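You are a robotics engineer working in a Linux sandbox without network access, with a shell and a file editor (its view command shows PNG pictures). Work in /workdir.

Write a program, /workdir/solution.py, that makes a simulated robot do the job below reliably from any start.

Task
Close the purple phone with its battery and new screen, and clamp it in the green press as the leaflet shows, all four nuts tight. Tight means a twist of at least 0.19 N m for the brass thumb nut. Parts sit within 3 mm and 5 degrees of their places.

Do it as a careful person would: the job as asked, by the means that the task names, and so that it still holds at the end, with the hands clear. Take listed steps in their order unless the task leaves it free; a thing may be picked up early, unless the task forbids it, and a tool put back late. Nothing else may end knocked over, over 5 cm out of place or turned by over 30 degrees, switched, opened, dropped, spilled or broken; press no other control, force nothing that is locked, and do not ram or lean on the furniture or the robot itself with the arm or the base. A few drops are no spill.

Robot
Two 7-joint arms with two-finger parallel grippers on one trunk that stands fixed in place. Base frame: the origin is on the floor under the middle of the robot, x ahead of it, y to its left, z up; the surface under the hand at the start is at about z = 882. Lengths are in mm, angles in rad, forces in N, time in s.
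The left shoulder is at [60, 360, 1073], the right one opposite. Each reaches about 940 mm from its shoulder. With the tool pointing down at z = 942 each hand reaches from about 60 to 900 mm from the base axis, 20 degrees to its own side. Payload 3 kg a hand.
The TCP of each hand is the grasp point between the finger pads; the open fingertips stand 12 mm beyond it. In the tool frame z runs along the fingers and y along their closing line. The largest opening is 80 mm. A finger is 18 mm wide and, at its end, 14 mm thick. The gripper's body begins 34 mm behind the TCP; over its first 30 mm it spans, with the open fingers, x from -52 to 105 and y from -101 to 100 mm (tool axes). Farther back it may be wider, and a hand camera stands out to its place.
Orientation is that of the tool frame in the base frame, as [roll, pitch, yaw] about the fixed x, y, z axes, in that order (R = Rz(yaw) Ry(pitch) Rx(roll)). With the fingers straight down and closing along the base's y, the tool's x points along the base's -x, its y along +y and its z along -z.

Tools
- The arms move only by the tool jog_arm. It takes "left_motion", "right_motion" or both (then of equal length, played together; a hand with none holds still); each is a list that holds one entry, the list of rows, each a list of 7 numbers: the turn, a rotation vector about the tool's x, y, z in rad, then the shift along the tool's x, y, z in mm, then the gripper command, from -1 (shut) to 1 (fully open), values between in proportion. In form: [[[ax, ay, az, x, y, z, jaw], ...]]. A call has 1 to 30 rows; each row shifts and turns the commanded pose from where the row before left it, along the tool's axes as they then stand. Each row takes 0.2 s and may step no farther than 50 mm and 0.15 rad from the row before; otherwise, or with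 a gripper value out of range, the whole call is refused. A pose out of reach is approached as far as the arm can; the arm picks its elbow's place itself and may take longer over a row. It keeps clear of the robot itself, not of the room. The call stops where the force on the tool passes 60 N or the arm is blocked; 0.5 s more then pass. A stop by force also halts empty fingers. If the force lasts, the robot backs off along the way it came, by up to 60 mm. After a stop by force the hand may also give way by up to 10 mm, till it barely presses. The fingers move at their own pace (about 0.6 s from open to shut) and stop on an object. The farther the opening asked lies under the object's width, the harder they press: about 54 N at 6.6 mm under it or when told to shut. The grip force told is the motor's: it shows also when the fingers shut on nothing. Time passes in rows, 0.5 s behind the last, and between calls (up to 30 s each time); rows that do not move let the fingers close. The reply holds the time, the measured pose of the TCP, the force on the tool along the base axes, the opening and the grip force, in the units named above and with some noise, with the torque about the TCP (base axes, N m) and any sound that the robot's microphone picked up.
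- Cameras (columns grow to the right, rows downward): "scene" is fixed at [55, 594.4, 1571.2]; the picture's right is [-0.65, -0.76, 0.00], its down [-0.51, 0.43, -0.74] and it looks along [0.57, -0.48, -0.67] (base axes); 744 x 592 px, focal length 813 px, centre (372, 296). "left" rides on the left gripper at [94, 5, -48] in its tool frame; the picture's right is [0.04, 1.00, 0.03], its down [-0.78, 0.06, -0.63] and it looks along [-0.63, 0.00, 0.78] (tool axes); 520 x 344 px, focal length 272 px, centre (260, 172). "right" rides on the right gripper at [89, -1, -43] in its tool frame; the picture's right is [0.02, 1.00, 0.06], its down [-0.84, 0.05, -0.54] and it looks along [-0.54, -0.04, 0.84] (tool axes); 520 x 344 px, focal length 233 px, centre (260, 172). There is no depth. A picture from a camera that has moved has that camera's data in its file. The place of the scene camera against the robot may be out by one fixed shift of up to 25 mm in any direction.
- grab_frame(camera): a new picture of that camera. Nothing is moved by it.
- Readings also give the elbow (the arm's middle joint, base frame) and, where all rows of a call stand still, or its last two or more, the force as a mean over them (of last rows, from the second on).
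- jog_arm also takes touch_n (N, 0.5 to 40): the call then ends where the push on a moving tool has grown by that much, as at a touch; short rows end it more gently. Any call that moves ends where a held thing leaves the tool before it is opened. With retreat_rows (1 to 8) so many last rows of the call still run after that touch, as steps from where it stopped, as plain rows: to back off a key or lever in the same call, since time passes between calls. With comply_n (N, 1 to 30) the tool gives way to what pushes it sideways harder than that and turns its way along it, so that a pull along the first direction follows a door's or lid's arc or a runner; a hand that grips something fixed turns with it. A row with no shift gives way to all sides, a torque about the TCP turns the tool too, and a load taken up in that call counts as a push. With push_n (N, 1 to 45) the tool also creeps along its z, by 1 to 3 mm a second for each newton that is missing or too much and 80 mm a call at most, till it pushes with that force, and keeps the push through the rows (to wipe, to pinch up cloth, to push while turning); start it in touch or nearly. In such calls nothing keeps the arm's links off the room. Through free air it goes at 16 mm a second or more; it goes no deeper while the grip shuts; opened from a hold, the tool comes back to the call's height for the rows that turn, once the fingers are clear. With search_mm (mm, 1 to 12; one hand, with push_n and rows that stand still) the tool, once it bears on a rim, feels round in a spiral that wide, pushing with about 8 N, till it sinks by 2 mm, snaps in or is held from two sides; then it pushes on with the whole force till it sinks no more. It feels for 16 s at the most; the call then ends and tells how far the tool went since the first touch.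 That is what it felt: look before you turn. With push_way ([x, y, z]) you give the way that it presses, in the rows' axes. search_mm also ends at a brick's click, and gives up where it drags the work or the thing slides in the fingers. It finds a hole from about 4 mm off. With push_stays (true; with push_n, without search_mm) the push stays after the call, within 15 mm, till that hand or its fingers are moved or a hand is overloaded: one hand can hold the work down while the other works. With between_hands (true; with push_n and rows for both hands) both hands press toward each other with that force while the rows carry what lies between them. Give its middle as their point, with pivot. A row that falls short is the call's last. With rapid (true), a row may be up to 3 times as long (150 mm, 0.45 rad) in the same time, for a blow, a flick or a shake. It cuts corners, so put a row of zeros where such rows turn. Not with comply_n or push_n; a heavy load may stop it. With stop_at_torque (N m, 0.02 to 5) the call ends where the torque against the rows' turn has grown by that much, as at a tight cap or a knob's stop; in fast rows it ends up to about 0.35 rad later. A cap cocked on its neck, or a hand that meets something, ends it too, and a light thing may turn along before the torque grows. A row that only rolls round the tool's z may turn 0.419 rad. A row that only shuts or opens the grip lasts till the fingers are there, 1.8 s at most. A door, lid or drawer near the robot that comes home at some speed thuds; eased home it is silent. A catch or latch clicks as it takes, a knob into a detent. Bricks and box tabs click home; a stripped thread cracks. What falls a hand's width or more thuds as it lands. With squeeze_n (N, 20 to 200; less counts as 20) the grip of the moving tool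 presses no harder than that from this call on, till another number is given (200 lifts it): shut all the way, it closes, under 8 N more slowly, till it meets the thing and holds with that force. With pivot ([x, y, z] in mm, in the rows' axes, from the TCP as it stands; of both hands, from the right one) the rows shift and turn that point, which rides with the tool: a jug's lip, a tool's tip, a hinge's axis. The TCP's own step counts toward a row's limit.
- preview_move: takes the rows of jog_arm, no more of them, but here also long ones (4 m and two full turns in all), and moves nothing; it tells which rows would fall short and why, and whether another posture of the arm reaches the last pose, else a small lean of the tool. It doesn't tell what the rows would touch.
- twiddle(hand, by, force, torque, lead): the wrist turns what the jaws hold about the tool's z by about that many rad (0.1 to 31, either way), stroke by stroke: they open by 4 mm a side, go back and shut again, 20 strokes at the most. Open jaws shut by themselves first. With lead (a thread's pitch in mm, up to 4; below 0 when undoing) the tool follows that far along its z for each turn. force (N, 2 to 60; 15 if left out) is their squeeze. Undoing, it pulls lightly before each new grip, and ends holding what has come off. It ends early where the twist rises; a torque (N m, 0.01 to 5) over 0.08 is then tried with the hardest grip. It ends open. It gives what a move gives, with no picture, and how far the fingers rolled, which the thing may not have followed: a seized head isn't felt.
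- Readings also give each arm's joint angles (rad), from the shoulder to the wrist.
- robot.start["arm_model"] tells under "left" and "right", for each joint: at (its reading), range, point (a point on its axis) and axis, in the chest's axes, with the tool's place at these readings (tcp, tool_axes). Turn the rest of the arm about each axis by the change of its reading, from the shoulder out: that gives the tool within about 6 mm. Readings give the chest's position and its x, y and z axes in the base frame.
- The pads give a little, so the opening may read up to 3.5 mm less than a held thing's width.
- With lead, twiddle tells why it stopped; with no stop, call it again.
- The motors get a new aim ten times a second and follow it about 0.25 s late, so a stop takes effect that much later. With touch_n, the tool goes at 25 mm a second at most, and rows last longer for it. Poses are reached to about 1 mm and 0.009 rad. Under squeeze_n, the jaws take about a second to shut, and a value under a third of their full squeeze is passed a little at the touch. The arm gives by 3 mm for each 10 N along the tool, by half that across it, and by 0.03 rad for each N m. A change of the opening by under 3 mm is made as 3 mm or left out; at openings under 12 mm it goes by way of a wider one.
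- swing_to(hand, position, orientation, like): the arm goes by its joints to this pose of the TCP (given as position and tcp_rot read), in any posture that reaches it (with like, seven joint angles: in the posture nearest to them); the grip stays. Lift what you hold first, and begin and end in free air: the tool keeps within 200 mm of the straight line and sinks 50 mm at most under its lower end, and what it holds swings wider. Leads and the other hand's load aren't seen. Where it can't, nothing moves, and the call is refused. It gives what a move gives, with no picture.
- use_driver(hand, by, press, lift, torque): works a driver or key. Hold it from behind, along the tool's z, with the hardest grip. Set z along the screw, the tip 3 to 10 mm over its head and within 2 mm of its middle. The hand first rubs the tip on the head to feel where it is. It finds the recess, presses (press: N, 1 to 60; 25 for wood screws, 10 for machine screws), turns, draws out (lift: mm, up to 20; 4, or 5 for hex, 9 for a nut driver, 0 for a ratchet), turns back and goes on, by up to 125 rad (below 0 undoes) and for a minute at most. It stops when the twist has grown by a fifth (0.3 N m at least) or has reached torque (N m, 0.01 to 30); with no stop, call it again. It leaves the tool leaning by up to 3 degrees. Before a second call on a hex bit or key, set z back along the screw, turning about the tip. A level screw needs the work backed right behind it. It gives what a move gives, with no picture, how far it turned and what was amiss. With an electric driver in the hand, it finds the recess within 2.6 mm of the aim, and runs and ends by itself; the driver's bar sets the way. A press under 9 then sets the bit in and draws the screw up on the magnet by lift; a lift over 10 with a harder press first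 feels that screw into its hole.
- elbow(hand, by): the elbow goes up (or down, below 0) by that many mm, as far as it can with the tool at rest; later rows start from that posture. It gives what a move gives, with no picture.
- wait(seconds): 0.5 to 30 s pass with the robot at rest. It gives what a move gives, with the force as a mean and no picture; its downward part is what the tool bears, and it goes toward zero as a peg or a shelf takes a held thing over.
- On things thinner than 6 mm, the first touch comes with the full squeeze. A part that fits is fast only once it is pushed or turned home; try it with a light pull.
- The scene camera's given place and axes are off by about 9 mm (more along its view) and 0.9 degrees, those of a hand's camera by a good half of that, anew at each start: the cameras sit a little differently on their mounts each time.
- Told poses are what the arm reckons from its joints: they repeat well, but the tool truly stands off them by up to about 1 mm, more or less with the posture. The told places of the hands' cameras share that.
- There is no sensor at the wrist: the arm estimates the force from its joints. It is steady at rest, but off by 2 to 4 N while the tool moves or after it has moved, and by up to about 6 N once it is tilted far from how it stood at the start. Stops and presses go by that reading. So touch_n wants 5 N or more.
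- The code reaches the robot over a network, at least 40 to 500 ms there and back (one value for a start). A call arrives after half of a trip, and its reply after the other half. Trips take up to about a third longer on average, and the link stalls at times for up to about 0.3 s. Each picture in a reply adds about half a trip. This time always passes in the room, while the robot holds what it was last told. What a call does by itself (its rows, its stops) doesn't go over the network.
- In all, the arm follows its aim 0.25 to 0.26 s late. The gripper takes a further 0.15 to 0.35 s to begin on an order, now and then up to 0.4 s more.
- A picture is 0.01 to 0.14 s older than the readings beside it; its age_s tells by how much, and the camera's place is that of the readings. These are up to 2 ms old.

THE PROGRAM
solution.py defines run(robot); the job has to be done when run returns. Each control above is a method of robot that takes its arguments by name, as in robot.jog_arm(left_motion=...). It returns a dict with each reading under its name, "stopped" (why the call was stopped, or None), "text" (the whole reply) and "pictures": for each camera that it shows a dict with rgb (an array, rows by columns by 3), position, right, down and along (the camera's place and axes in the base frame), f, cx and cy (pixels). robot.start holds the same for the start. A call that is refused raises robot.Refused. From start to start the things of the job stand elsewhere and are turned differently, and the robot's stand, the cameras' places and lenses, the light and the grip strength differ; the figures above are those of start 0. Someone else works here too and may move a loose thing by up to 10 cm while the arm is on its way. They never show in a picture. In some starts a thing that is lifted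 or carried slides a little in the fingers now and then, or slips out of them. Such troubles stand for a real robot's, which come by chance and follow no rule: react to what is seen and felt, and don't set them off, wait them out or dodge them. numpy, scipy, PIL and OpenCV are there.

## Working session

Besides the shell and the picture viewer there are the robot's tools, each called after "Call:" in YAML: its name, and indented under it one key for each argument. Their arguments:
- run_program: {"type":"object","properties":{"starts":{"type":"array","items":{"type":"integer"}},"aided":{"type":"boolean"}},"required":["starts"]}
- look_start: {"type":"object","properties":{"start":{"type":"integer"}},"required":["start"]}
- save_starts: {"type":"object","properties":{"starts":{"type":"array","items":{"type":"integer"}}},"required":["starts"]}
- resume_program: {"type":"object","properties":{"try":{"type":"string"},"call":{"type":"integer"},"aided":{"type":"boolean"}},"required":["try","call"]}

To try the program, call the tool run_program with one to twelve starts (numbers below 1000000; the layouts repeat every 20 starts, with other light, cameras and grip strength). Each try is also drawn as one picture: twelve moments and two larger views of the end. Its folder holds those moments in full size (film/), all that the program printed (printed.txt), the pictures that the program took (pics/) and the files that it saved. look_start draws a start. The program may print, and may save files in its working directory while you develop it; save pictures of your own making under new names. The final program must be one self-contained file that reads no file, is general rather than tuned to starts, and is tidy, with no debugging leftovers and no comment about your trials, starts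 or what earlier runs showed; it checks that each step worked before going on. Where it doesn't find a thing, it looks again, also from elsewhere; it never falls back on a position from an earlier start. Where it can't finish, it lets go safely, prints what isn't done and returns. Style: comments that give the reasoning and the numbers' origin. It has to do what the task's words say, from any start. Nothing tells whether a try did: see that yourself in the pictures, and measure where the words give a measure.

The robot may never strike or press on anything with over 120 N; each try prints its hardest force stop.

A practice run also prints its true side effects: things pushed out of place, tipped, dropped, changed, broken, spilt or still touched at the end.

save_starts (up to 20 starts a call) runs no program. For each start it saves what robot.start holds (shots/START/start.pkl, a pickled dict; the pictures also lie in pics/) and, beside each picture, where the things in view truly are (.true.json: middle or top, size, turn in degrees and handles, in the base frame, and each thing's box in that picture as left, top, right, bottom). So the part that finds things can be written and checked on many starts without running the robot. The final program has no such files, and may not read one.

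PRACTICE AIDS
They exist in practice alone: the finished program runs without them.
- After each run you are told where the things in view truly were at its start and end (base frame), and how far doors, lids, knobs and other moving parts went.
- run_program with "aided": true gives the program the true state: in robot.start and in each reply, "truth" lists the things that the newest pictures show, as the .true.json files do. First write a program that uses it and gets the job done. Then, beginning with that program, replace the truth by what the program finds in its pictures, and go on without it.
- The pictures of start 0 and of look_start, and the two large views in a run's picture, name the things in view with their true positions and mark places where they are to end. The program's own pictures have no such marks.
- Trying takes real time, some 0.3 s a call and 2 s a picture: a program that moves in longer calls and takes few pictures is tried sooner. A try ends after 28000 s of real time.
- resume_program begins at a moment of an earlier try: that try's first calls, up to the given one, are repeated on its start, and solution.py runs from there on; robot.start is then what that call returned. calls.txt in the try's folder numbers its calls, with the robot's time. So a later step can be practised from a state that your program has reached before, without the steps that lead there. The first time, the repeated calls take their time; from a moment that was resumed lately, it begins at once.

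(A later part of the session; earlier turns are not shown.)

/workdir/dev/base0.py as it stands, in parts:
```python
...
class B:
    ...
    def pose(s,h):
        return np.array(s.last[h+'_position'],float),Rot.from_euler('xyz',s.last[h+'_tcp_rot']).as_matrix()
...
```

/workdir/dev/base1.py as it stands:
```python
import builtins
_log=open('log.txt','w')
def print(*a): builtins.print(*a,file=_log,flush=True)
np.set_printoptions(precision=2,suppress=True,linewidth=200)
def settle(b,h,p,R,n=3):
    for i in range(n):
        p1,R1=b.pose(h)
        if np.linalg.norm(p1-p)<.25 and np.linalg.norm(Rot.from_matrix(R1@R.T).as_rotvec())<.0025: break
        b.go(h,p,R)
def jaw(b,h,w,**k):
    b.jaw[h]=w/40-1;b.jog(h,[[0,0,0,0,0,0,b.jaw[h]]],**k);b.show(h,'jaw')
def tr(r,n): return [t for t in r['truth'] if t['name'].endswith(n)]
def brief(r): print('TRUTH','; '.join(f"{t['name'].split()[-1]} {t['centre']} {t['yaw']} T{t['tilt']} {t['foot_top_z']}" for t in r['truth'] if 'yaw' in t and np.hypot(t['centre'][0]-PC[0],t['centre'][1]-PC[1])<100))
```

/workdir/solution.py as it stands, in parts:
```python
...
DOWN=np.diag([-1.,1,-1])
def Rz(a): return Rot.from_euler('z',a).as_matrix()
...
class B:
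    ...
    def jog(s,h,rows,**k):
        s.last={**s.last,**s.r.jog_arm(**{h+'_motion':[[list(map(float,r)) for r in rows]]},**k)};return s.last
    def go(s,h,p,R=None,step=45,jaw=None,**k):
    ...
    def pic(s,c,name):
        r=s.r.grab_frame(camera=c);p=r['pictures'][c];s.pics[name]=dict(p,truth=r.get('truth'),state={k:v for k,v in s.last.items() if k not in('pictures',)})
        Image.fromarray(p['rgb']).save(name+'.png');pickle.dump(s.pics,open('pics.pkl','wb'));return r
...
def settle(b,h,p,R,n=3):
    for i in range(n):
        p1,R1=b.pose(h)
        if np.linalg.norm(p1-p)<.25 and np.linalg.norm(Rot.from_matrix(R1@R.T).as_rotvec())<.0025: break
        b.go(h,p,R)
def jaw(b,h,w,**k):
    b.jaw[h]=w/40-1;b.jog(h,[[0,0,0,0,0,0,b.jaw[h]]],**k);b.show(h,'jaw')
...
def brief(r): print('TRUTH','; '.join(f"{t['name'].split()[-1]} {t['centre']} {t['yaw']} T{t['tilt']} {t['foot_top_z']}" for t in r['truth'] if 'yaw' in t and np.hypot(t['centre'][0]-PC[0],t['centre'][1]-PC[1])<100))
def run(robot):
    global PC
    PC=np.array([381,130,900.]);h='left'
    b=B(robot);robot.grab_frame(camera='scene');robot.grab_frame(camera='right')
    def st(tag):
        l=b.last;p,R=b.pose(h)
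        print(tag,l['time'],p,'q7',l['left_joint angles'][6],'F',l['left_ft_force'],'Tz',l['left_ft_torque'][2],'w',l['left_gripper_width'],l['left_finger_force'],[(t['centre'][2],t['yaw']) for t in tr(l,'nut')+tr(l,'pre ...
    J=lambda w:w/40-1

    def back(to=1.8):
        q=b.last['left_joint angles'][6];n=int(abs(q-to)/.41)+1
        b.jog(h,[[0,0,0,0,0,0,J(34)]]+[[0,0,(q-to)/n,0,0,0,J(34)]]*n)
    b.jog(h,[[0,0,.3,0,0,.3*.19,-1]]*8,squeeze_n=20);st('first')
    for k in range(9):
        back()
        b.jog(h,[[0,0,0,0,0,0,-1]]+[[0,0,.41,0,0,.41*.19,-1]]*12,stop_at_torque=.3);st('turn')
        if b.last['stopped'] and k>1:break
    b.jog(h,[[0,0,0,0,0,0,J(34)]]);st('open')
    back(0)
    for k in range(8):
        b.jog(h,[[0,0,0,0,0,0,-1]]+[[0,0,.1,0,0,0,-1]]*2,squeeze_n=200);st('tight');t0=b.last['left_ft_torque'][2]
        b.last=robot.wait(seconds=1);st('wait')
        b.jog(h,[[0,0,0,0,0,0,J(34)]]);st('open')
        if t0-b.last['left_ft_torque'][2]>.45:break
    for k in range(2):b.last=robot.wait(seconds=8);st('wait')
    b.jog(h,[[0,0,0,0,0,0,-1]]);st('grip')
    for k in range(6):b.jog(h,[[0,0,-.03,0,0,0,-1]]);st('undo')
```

```bash
cd /workdir; python3 - <<'E'
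s=open('solution.py').read()
s=s[:s.index("    b.jog(h,[[0,0,.3,")]+'''
    py=np.radians(5);R=Rz(py)@DOWN;sc=166/176
    def curve(step,n,lim):
        for k in range(n):
            b.jog(h,[[0,0,0,0,0,0,-1]]+[[0,0,step,0,0,0,-1]],squeeze_n=200);t0=b.last['left_ft_torque'][2]
            b.last=robot.wait(seconds=.5);t1=b.last['left_ft_torque'][2]
            b.jog(h,[[0,0,0,0,0,0,J(34)]]);t2=b.last['left_ft_torque'][2];st(f'curve {step} {t0-t2:.2f} {t1-t2:.2f}')
            if t1-t2>lim:break
    jaw(b,h,34);b.go(h,[452,95,990],R);b.go(h,[309.4,164.8,990],R);b.go(h,[309.4,164.8,937],R,step=15)
    robot.grab_frame(camera='left');robot.grab_frame(camera='scene')
    curve(-.05,2,9);curve(-.2,3,9);curve(.15,10,.45)
    b.go(h,[309.4,164.8,990],R);b.go(h,[572,253,990],R);b.go(h,[572,253,910],R);b.go(h,[572,253,894],R,step=8);settle(b,h,np.array([572,253,894]),R)
    jaw(b,h,0,squeeze_n=20);b.go(h,[572,253,990],R)
    q=PC+Rz(py)@np.array([-72.4,-43.2,0])*sc
    b.go(h,[*q[:2],990],R);b.go(h,[*q[:2],952],R);b.go(h,[*q[:2],942],R,step=2,touch_n=8);robot.grab_frame(camera='left');robot.grab_frame(camera='scene');st('down')
    b.jog(h,[[0,0,.3,0,0,.3*.19,-1]]*8,squeeze_n=20);st('first')
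    for k in range(12):
        back()
        b.jog(h,[[0,0,0,0,0,0,-1]]+[[0,0,.41,0,0,.41*.19,-1]]*12,stop_at_torque=.3);st('turn')
        if b.last['stopped'] and k>4:break
    b.jog(h,[[0,0,0,0,0,0,J(34)]]);st('open')
    back(0)
    curve(-.05,2,9);curve(-.3,3,9);curve(.15,12,.7)
    b.jaw[h]=J(34);b.go(h,[*q[:2],980],R);brief(b.pic(h,'end'))
'''
open('solution.py','w').write(s)
E
```

```text
(no output)
```

Call:
resume_program:
  try: "006_start4"
  call: 285
  aided: true

```text
start 4: the program ran to its end; ended at 618 s after 126 calls; force stops 0; side effects: none; picture: runs/009_start4/film.png
truly, at the start (base frame, mm): green screen press middle [381.0, 130.0, 903.0], turned 5.0 degrees; red press pad middle [426.0, -65.0, 891.0], turned 4.0 degrees; open purple phone middle [355.0, 271.0, 890.0], turned -2.0 degrees; pouch battery middle [607.0, -81.0, 889.0], turned 9.0 degrees; replacement screen middle [421.0, 23.0, 889.0], turned 4.0 degrees; red press pad middle [612.0, -167.0, 890.0], turned 4.0 degrees; pressure plate middle [598.0, 77.0, 903.0], turned 96.0 degrees; nylon spacer middle [626.0, 319.0, 884.0], turned 108.0 degrees; nylon spacer middle [620.0, 257.0, 884.0], turned -56.0 degrees; nylon spacer middle [631.0, 188.0, 884.0], turned 23.0 degrees; nylon spacer middle [598.0, 288.0, 884.0], turned -17.0 degrees; brass thumb nut middle [572.0, 253.0, 887.0], turned 105.0 degrees; brass thumb nut middle [543.0, -71.0, 887.0], turned -145.0 degrees; brass thumb nut middle [522.0, 275.0, 887.0], turned -46.0 degrees; brass thumb nut middle [540.0, 229.0, 887.0], turned 142.0 degrees; phone mat middle [355.0, 271.0, 881.0], turned -92.0 degrees
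truly, at the end (base frame, mm): green screen press middle [381.0, 130.0, 903.0], turned 5.0 degrees; pressure plate middle [380.0, 131.0, 926.0], turned -175.0 degrees; nylon spacer middle [620.0, 257.0, 884.0], turned -56.0 degrees; nylon spacer middle [631.0, 188.0, 884.0], turned 23.0 degrees; nylon spacer middle [309.0, 163.0, 919.0], turned -14.0 degrees; brass thumb nut middle [316.0, 83.0, 931.0], turned 54.0 degrees; brass thumb nut middle [543.0, -71.0, 887.0], turned -145.0 degrees; brass thumb nut middle [309.0, 164.0, 930.0], turned -64.0 degrees; brass thumb nut middle [452.0, 95.0, 937.0], turned 158.0 degrees; screen mat middle [424.0, -20.0, 881.0], turned -86.0 degrees; phone mat middle [355.0, 271.0, 881.0], turned -92.0 degrees; bath lid middle [581.0, -397.0, 989.0], turned to -0.0 degrees (shut 0.0, open 105.0); corroded circuit board middle [376.0, -170.0, 876.0], turned 107.0 degrees; corroded circuit board middle [353.0, -302.0, 876.0], turned 93.0 degrees; press parts mat middle [596.0, 60.0, 881.0], turned -86.0 degrees; ultrasonic cleaning bath middle [556.0, -399.0, 930.0], turned -86.0 degrees
truly, parts that move: bath lid turns from 0 (shut) to 105 (open) degrees: -0 at the start, -0 to -0 on the way, -0 at the end; bath run key slides from 0 (shut) to 2 (open) mm: -0 at the start, -0 to -0 on the way, -0 at the end
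```

```bash
cd /workdir; d=$(ls -d runs/* | tail -1); echo $d; grep -v '^go' $d/log.txt | sed 's/\.0\([],)]\)/\1/g; s/, (903, 5)//; s/F \[[^]]*\]//'
```

```text
runs/009_start4
jaw t 435.2 [452.8, 95.9, 945.6] [-3.142, 0.004, -3.058]  T [-0.23, 0.07, 0.14] w 34.6 0.0 None
curve -0.05 -0.21 -0.10 443.0 [308.7 165.1 937.5] q7 0.71  Tz 0.05 w 34.3 0.0 [(930, -42), (937, 158)]  []
curve -0.05 -0.14 -0.08 446.8 [308.7 165.1 937.5] q7 0.759  Tz 0.14 w 34.3 0.0 [(930, -39), (937, 158)]  []
curve -0.2 0.03 0.02 450.4 [308.8 164.9 937.6] q7 0.93  Tz 0.17 w 34.3 0.1 [(930, -28), (937, 158)]  []
curve -0.2 0.02 0.02 454.3 [309.  164.9 937.7] q7 1.108  Tz 0.18 w 34.3 0.1 [(930, -16), (937, 158)]  []
curve -0.2 0.03 -0.01 457.9 [309.1 164.8 937.7] q7 1.283  Tz 0.09 w 34.3 0.1 [(930, -5), (937, 158)]  []
curve 0.15 0.05 0.01 461.4 [309.  164.9 937.7] q7 1.152  Tz 0.03 w 34.3 0.0 [(930, -13), (937, 158)]  []
curve 0.15 0.03 -0.01 465.0 [309.  165.  937.7] q7 1.018  Tz 0.09 w 34.3 0.0 [(930, -22), (937, 158)]  []
curve 0.15 -0.02 -0.03 468.4 [308.9 165.1 937.6] q7 0.885  Tz 0.03 w 34.3 0.0 [(930, -30), (937, 158)]  []
curve 0.15 0.13 0.07 472.3 [308.9 165.2 937.6] q7 0.763  Tz 0.18 w 34.3 0.0 [(930, -39), (937, 158)]  []
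curve 0.15 0.40 0.31 476.0 [308.9 165.3 937.6] q7 0.63  Tz 0.11 w 34.3 0.0 [(930, -47), (937, 158)]  []
curve 0.15 0.42 0.34 479.6 [308.9 165.4 937.6] q7 0.497  Tz 0.06 w 34.3 0.1 [(930, -55), (937, 158)]  []
curve 0.15 0.66 0.42 483.2 [308.8 165.5 937.6] q7 0.365  Tz 0.1 w 34.3 0.0 [(930, -63), (937, 158)]  []
curve 0.15 0.57 0.38 486.6 [309.1 165.5 937.6] q7 0.227  Tz 0.11 w 34.3 0.1 [(930, -64), (937, 158)]  []
curve 0.15 0.31 0.24 490.2 [309.  164.5 937.6] q7 0.094  Tz 0.08 w 33.8 0.0 [(930, -64), (937, 158)]  []
curve 0.15 0.30 0.24 493.9 [309.2 165.2 937.4] q7 -0.04  Tz 0.15 w 33.8 0.1 [(930, -64), (937, 158)]  []
jaw t 503.6 [571.7, 253, 893.5] [3.139, 0, -3.056]  T [-0.12, 0.12, 0.01] w 25.5 17.1 None
down 509.9 [316.9  83.6 944.1] q7 0.82  Tz 0.12 w 25.7 18.6 [(937, 101), (930, -64), (937, 158)] stopped in row 5 (left hand): the force on the tool changed  []
first 512.2 [316.   83.3 943.8] q7 -1.457  Tz 0.06 w 25.7 18.5 [(936, -36), (930, -64), (937, 158)]  []
turn 520.6 [316.3  83.4 942.6] q7 -3.019  Tz 0.16 w 26.0 17.0 [(936, 42), (930, -64), (937, 158)]  []
turn 528.2 [316.5  83.6 941.2] q7 -3.126  Tz 0.14 w 26.0 18.3 [(935, 120), (930, -64), (937, 158)]  []
turn 536.0 [316.2  83.4 939.5] q7 -3.117  Tz 0.17 w 24.4 18.4 [(934, -163), (930, -64), (937, 158)]  []
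turn 543.1 [316.3  83.6 938.8] q7 -3.128  Tz 0.07 w 25.2 18.7 [(933, -85), (930, -64), (937, 158)]  []
turn 550.9 [316.5  83.7 937.6] q7 -3.117  Tz 0.12 w 26.0 18.2 [(932, -7), (930, -64), (937, 158)]  []
turn 559.9 [316.6  83.4 936.5] q7 -3.119  Tz 0.23 w 25.5 16.3 [(931, 71), (930, -64), (937, 158)] stopped in row 13 (left hand): the torque grew by the amount []
open 561.1 [316.6  83.4 936.5] q7 -3.119  Tz 0.24 w 33.5 0.0 [(931, 71), (930, -64), (937, 158)]  []
curve -0.05 -0.07 -0.07 567.0 [316.6  83.4 936.4] q7 -0.129  Tz 0.01 w 34.3 0.1 [(931, 73), (930, -64), (937, 158)]  []
curve -0.05 -0.05 -0.05 570.2 [316.6  83.4 936.4] q7 -0.08  Tz 0.15 w 34.3 0.2 [(931, 76), (930, -64), (937, 158)]  []
curve -0.3 0.02 0.02 574.1 [316.7  83.4 936.4] q7 0.204  Tz 0.06 w 34.3 0.0 [(931, 93), (930, -64), (937, 158)]  []
curve -0.3 0.01 -0.01 578.1 [316.7  83.5 936.5] q7 0.487  Tz 0.1 w 34.3 0.0 [(931, 110), (930, -64), (937, 158)]  []
curve -0.3 0.04 0.04 581.9 [316.7  83.5 936.6] q7 0.768  Tz 0.08 w 34.1 0.1 [(931, 127), (930, -64), (937, 158)]  []
curve 0.15 -0.03 -0.03 585.6 [316.7  83.5 936.6] q7 0.632  Tz 0.03 w 34.1 0.0 [(931, 119), (930, -64), (937, 158)]  []
curve 0.15 -0.02 -0.03 589.2 [316.7  83.5 936.5] q7 0.489  Tz 0.05 w 34.1 0.1 [(931, 110), (930, -64), (937, 158)]  []
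curve 0.15 -0.03 -0.02 593.1 [316.7  83.4 936.5] q7 0.344  Tz 0.08 w 34.1 0.1 [(931, 102), (930, -64), (937, 158)]  []
curve 0.15 -0.01 -0.03 596.6 [316.7  83.4 936.5] q7 0.202  Tz 0.0 w 34.1 0.0 [(931, 93), (930, -64), (937, 158)]  []
curve 0.15 -0.02 0.01 600.5 [316.7  83.4 936.5] q7 0.058  Tz -0.03 w 34.1 0.0 [(931, 84), (930, -64), (937, 158)]  []
curve 0.15 0.02 0.02 604.1 [316.6  83.4 936.5] q7 -0.086  Tz 0.1 w 34.1 0.0 [(931, 76), (930, -64), (937, 158)]  []
curve 0.15 0.07 0.03 608.0 [316.6  83.4 936.4] q7 -0.227  Tz 0.06 w 34.1 0.1 [(931, 67), (930, -64), (937, 158)]  []
curve 0.15 0.16 0.12 611.4 [316.6  83.3 936.4] q7 -0.372  Tz 0.07 w 34.1 0.0 [(931, 59), (930, -64), (937, 158)]  []
curve 0.15 0.85 0.86 615.3 [316.5  83.4 936.4] q7 -0.506  Tz 0.13 w 34.3 0.1 [(931, 54), (930, -64), (937, 158)]  []
TRUTH press [381, 130, 903] 5.0 T0 [875, 931]; plate [380, 131, 926] -175.0 T2 [908, 944]; spacer [309, 163, 919] -14.0 T0 [916, 923]; nut [316, 83, 931] 54.0 T0 [924, 937]; nut [309, 164, 930] -64.0 T0 [923, 936]; nut [452, 95, 937] 158.0 T0 [930, 944]
```

```bash
cd /workdir; cat dev/base0.py dev/base1.py - > solution.py <<'E'
def run(robot):
    b=B(robot);h='left';rng=np.random.default_rng(0)
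    p,R=b.pose(h);A=[p,R];D=[]
    def go(p,R,step=45,hold=0,tag='',**k):
        p=np.array(p,float);p0,R0=A;w=Rot.from_matrix(R0.T@R).as_rotvec()
        n=int(max(1,np.ceil(np.linalg.norm(p-p0)/step),np.ceil(np.linalg.norm(w)/.14)));rows=[];Rc=R0
        for i in range(n):
            rows.append([*(w/n),*(Rc.T@(p-p0)/n),1]);Rc=Rc@Rot.from_rotvec(w/n).as_matrix()
        b.jog(h,rows+[[0]*6+[1]]*hold,**k);A[:]=[p,R];p1,R1=b.pose(h)
        D.append((tag,np.r_[p1-p,1000*Rot.from_matrix(R1@R.T).as_rotvec()],b.last['time'],b.last['left_ft_force']))
    for i in range(14):
        q=np.array([rng.uniform(330,550),rng.uniform(100,300),1040]);R=Rz(rng.uniform(-.5,.3))@DOWN
        go(q,R,tag='a big');go(q,R,tag='b hold1');go(q,R,hold=3,tag='c hold4')
        go(q-[0,0,30],R,step=15,hold=2,tag='d down30+2')
        go(q-[0,0,40],R,step=2,touch_n=10,tag='e slow10')
        go(q-[0,0,42],R,step=2,touch_n=10,tag='f slow2')
        go(q-[0,0,45],R,step=.5,tag='g crawl3')
        for k in range(3):
            e=D[-1][1] if k==0 else D[-1][1]+np.r_[A[0]-(q-[0,0,45]),1000*Rot.from_matrix(A[1]@R.T).as_rotvec()]
            go(A[0]-e[:3]*.7,Rot.from_rotvec(-e[3:]*.0007).as_matrix()@A[1],tag=f'h fix{k} vs aim')
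            p1,R1=b.pose(h);D.insert(0,(f'i fix{k} vs goal',np.r_[p1-(q-[0,0,45]),1000*Rot.from_matrix(R1@R.T).as_rotvec()],0,[0,0,0]))
        b.last=robot.wait(seconds=1);p1,R1=b.pose(h);D.append(('j wait',np.r_[p1-A[0],1000*Rot.from_matrix(R1@A[1].T).as_rotvec()],0,[0,0,0]))
    for t in sorted(set(d[0] for d in D)):
        E=np.array([d[1] for d in D if d[0]==t]);print(t,'mean',E.mean(0),'sd',E.std(0),np.std([d[3] for d in D if d[0]==t],axis=0))
    for d in D[-22:]:print(d[0],d[1],d[2])
E
```

```text
(no output)
```

Call:
run_program:
  starts: [4]
  aided: true

```text
start 4: the program ran to its end; ended at 180 s after 154 calls; force stops 0; side effects: none; picture: runs/010_start4/film.png
truly, at the start (base frame, mm): green screen press middle [381.0, 130.0, 903.0], turned 5.0 degrees; red press pad middle [426.0, -65.0, 891.0], turned 4.0 degrees; open purple phone middle [355.0, 271.0, 890.0], turned -2.0 degrees; pouch battery middle [607.0, -81.0, 889.0], turned 9.0 degrees; replacement screen middle [421.0, 23.0, 889.0], turned 4.0 degrees; red press pad middle [612.0, -167.0, 890.0], turned 4.0 degrees; pressure plate middle [598.0, 77.0, 903.0], turned 96.0 degrees; nylon spacer middle [626.0, 319.0, 884.0], turned 108.0 degrees; nylon spacer middle [620.0, 257.0, 884.0], turned -56.0 degrees; nylon spacer middle [631.0, 188.0, 884.0], turned 23.0 degrees; nylon spacer middle [598.0, 288.0, 884.0], turned -17.0 degrees; brass thumb nut middle [572.0, 253.0, 887.0], turned 105.0 degrees; brass thumb nut middle [543.0, -71.0, 887.0], turned -145.0 degrees; brass thumb nut middle [522.0, 275.0, 887.0], turned -46.0 degrees; brass thumb nut middle [540.0, 229.0, 887.0], turned 142.0 degrees; phone mat middle [355.0, 271.0, 881.0], turned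 -92.0 degrees
truly, at the end (base frame, mm): green screen press middle [381.0, 130.0, 903.0], turned 5.0 degrees; red press pad middle [426.0, -65.0, 891.0], turned 4.0 degrees; open purple phone middle [355.0, 271.0, 890.0], turned -2.0 degrees; pouch battery middle [607.0, -81.0, 889.0], turned 9.0 degrees; replacement screen middle [421.0, 23.0, 889.0], turned 4.0 degrees; red press pad middle [612.0, -167.0, 890.0], turned 4.0 degrees; pressure plate middle [598.0, 77.0, 903.0], turned 96.0 degrees; nylon spacer middle [626.0, 319.0, 884.0], turned 108.0 degrees; nylon spacer middle [620.0, 257.0, 884.0], turned -56.0 degrees; nylon spacer middle [631.0, 188.0, 884.0], turned 23.0 degrees; nylon spacer middle [598.0, 288.0, 884.0], turned -17.0 degrees; brass thumb nut middle [572.0, 253.0, 887.0], turned 105.0 degrees; brass thumb nut middle [543.0, -71.0, 887.0], turned -145.0 degrees; brass thumb nut middle [522.0, 275.0, 887.0], turned -46.0 degrees; brass thumb nut middle [540.0, 229.0, 887.0], turned 142.0 degrees; phone mat middle [355.0, 271.0, 881.0], turned -92.0 degrees
```

```bash
cd /workdir; d=$(ls -d runs/* | tail -1); echo $d; cat $d/log.txt | sed 's/  */ /g'
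```

```text
runs/010_start4
a big mean [-0.39 -0.14 -0.2 -0.69 -0.46 -1.19] sd [0.44 0.36 0.39 3.79 2.18 1.94] [0.8 0.51 0.68]
b hold1 mean [-0.43 -0.29 -0.19 -0.44 -0.14 0.02] sd [0.21 0.27 0.27 2.7 1.51 2.39] [0.66 0.65 0.6 ]
c hold4 mean [-0.42 -0.27 -0.21 -0.44 -0.14 0.02] sd [0.2 0.27 0.28 2.7 1.51 2.39] [0.67 0.68 0.66]
d down30+2 mean [-0.35 -0.36 -0.03 -0.44 -0.14 -0.19] sd [0.29 0.32 0.31 2.7 1.51 2.77] [0.67 0.72 0.72]
e slow10 mean [-0.29 -0.36 -0.22 -0.41 0.13 -0.19] sd [0.29 0.26 0.29 2.77 1.39 2.77] [0.57 0.66 0.64]
f slow2 mean [-0.25 -0.36 -0.23 -0.47 -0.14 -0.05] sd [0.29 0.27 0.29 2.69 1.71 2.5 ] [0.75 0.53 0.67]
g crawl3 mean [-0.33 -0.34 -0.25 -0.47 0.14 -0.05] sd [0.34 0.29 0.34 2.76 1.4 2.5 ] [1.02 0.55 0.59]
h fix0 vs aim mean [-0.37 -0.43 -0.32 0.45 0.11 -0.23] sd [0.37 0.4 0.34 3.27 2.38 2.75] [0.7 0.88 0.48]
h fix1 vs aim mean [-0.53 -0.31 -0.29 1.42 0.42 0.85] sd [0.39 0.39 0.37 2.36 2.14 2.79] [0.81 0.66 0.86]
h fix2 vs aim mean [-0.26 -0.22 -0.11 -0.12 0.53 -0.22] sd [0.24 0.37 0.22 3.26 1.94 2.77] [0.74 0.64 0.77]
i fix0 vs goal mean [-0.14 -0.19 -0.15 0.78 0.01 -0.19] sd [0.29 0.31 0.35 3.45 1.91 3.22] [0. 0. 0.]
i fix1 vs goal mean [-0.2 0.06 -0.01 1.2 0.32 1.02] sd [0.33 0.35 0.48 3.26 2.31 2.97] [0. 0. 0.]
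i fix2 vs goal mean [ 0.21 0.11 0.17 -1.18 0.21 -0.77] sd [0.3 0.4 0.34 3.83 1.66 3.4 ] [0. 0. 0.]
j wait mean [-0.24 -0.19 -0.1 -0.15 0.37 0.35] sd [0.27 0.33 0.23 3.16 2.49 2.33] [0. 0. 0.]
a big [-0.48 0.2 -1. -5.9 -3.55 0.35] 156.2
b hold1 [-0.38 -0.2 -0.7 -4.94 -3.3 -2.65] 157.0
c hold4 [-0.28 -0.2 -0.7 -4.94 -3.3 -2.65] 158.3
d down30+2 [ 0.12 -0.4 0.3 -4.94 -3.3 -2.65] 159.7
e slow10 [-0.68 0. -0.1 -5.42 -1.36 -2.64] 161.3
f slow2 [-0.48 0. -0.5 -4.94 -3.3 -2.65] 162.0
g crawl3 [-0.78 0. -0.3 -5.42 -1.36 -2.64] 163.8
h fix0 vs aim [-0.03 -0.3 -0.41 1.86 3.57 -4.5 ] 164.6
h fix1 vs aim [-0.57 -0.3 -0.75 4.89 -1.74 1.67] 165.3
h fix2 vs aim [-0.34 -0.47 0.07 -1.96 -1.93 -2.59] 166.1
j wait [-0.34 -0.57 0.07 -1.96 -1.93 -2.59] 0
a big [-1.01 -0.51 0.1 1.07 -2.32 -0.09] 169.0
b hold1 [-0.31 -0.71 0.1 0.58 -0.14 2.91] 169.8
c hold4 [-0.31 -0.71 0.1 0.58 -0.14 2.91] 171.1
d down30+2 [-0.11 -0.71 -0.1 0.58 -0.14 2.91] 172.5
e slow10 [-0.31 -0.71 -0.4 0.58 -0.14 2.91] 174.0
f slow2 [ 0.09 -0.81 -0.4 0.1 -2.08 2.91] 174.8
g crawl3 [-0.01 -0.91 -0.4 0.58 -0.14 2.91] 176.5
h fix0 vs aim [-0.53 -0.34 -0.48 0.49 -2.18 -3.05] 177.3
h fix1 vs aim [-0.59 -0.43 0.38 -0.58 -3.36 1.39] 178.1
h fix2 vs aim [-0.84 -0.44 -0.26 -0.84 -2.68 3.43] 178.8
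j wait [-0.84 -0.44 -0.16 -1.32 -4.62 3.43] 0
```

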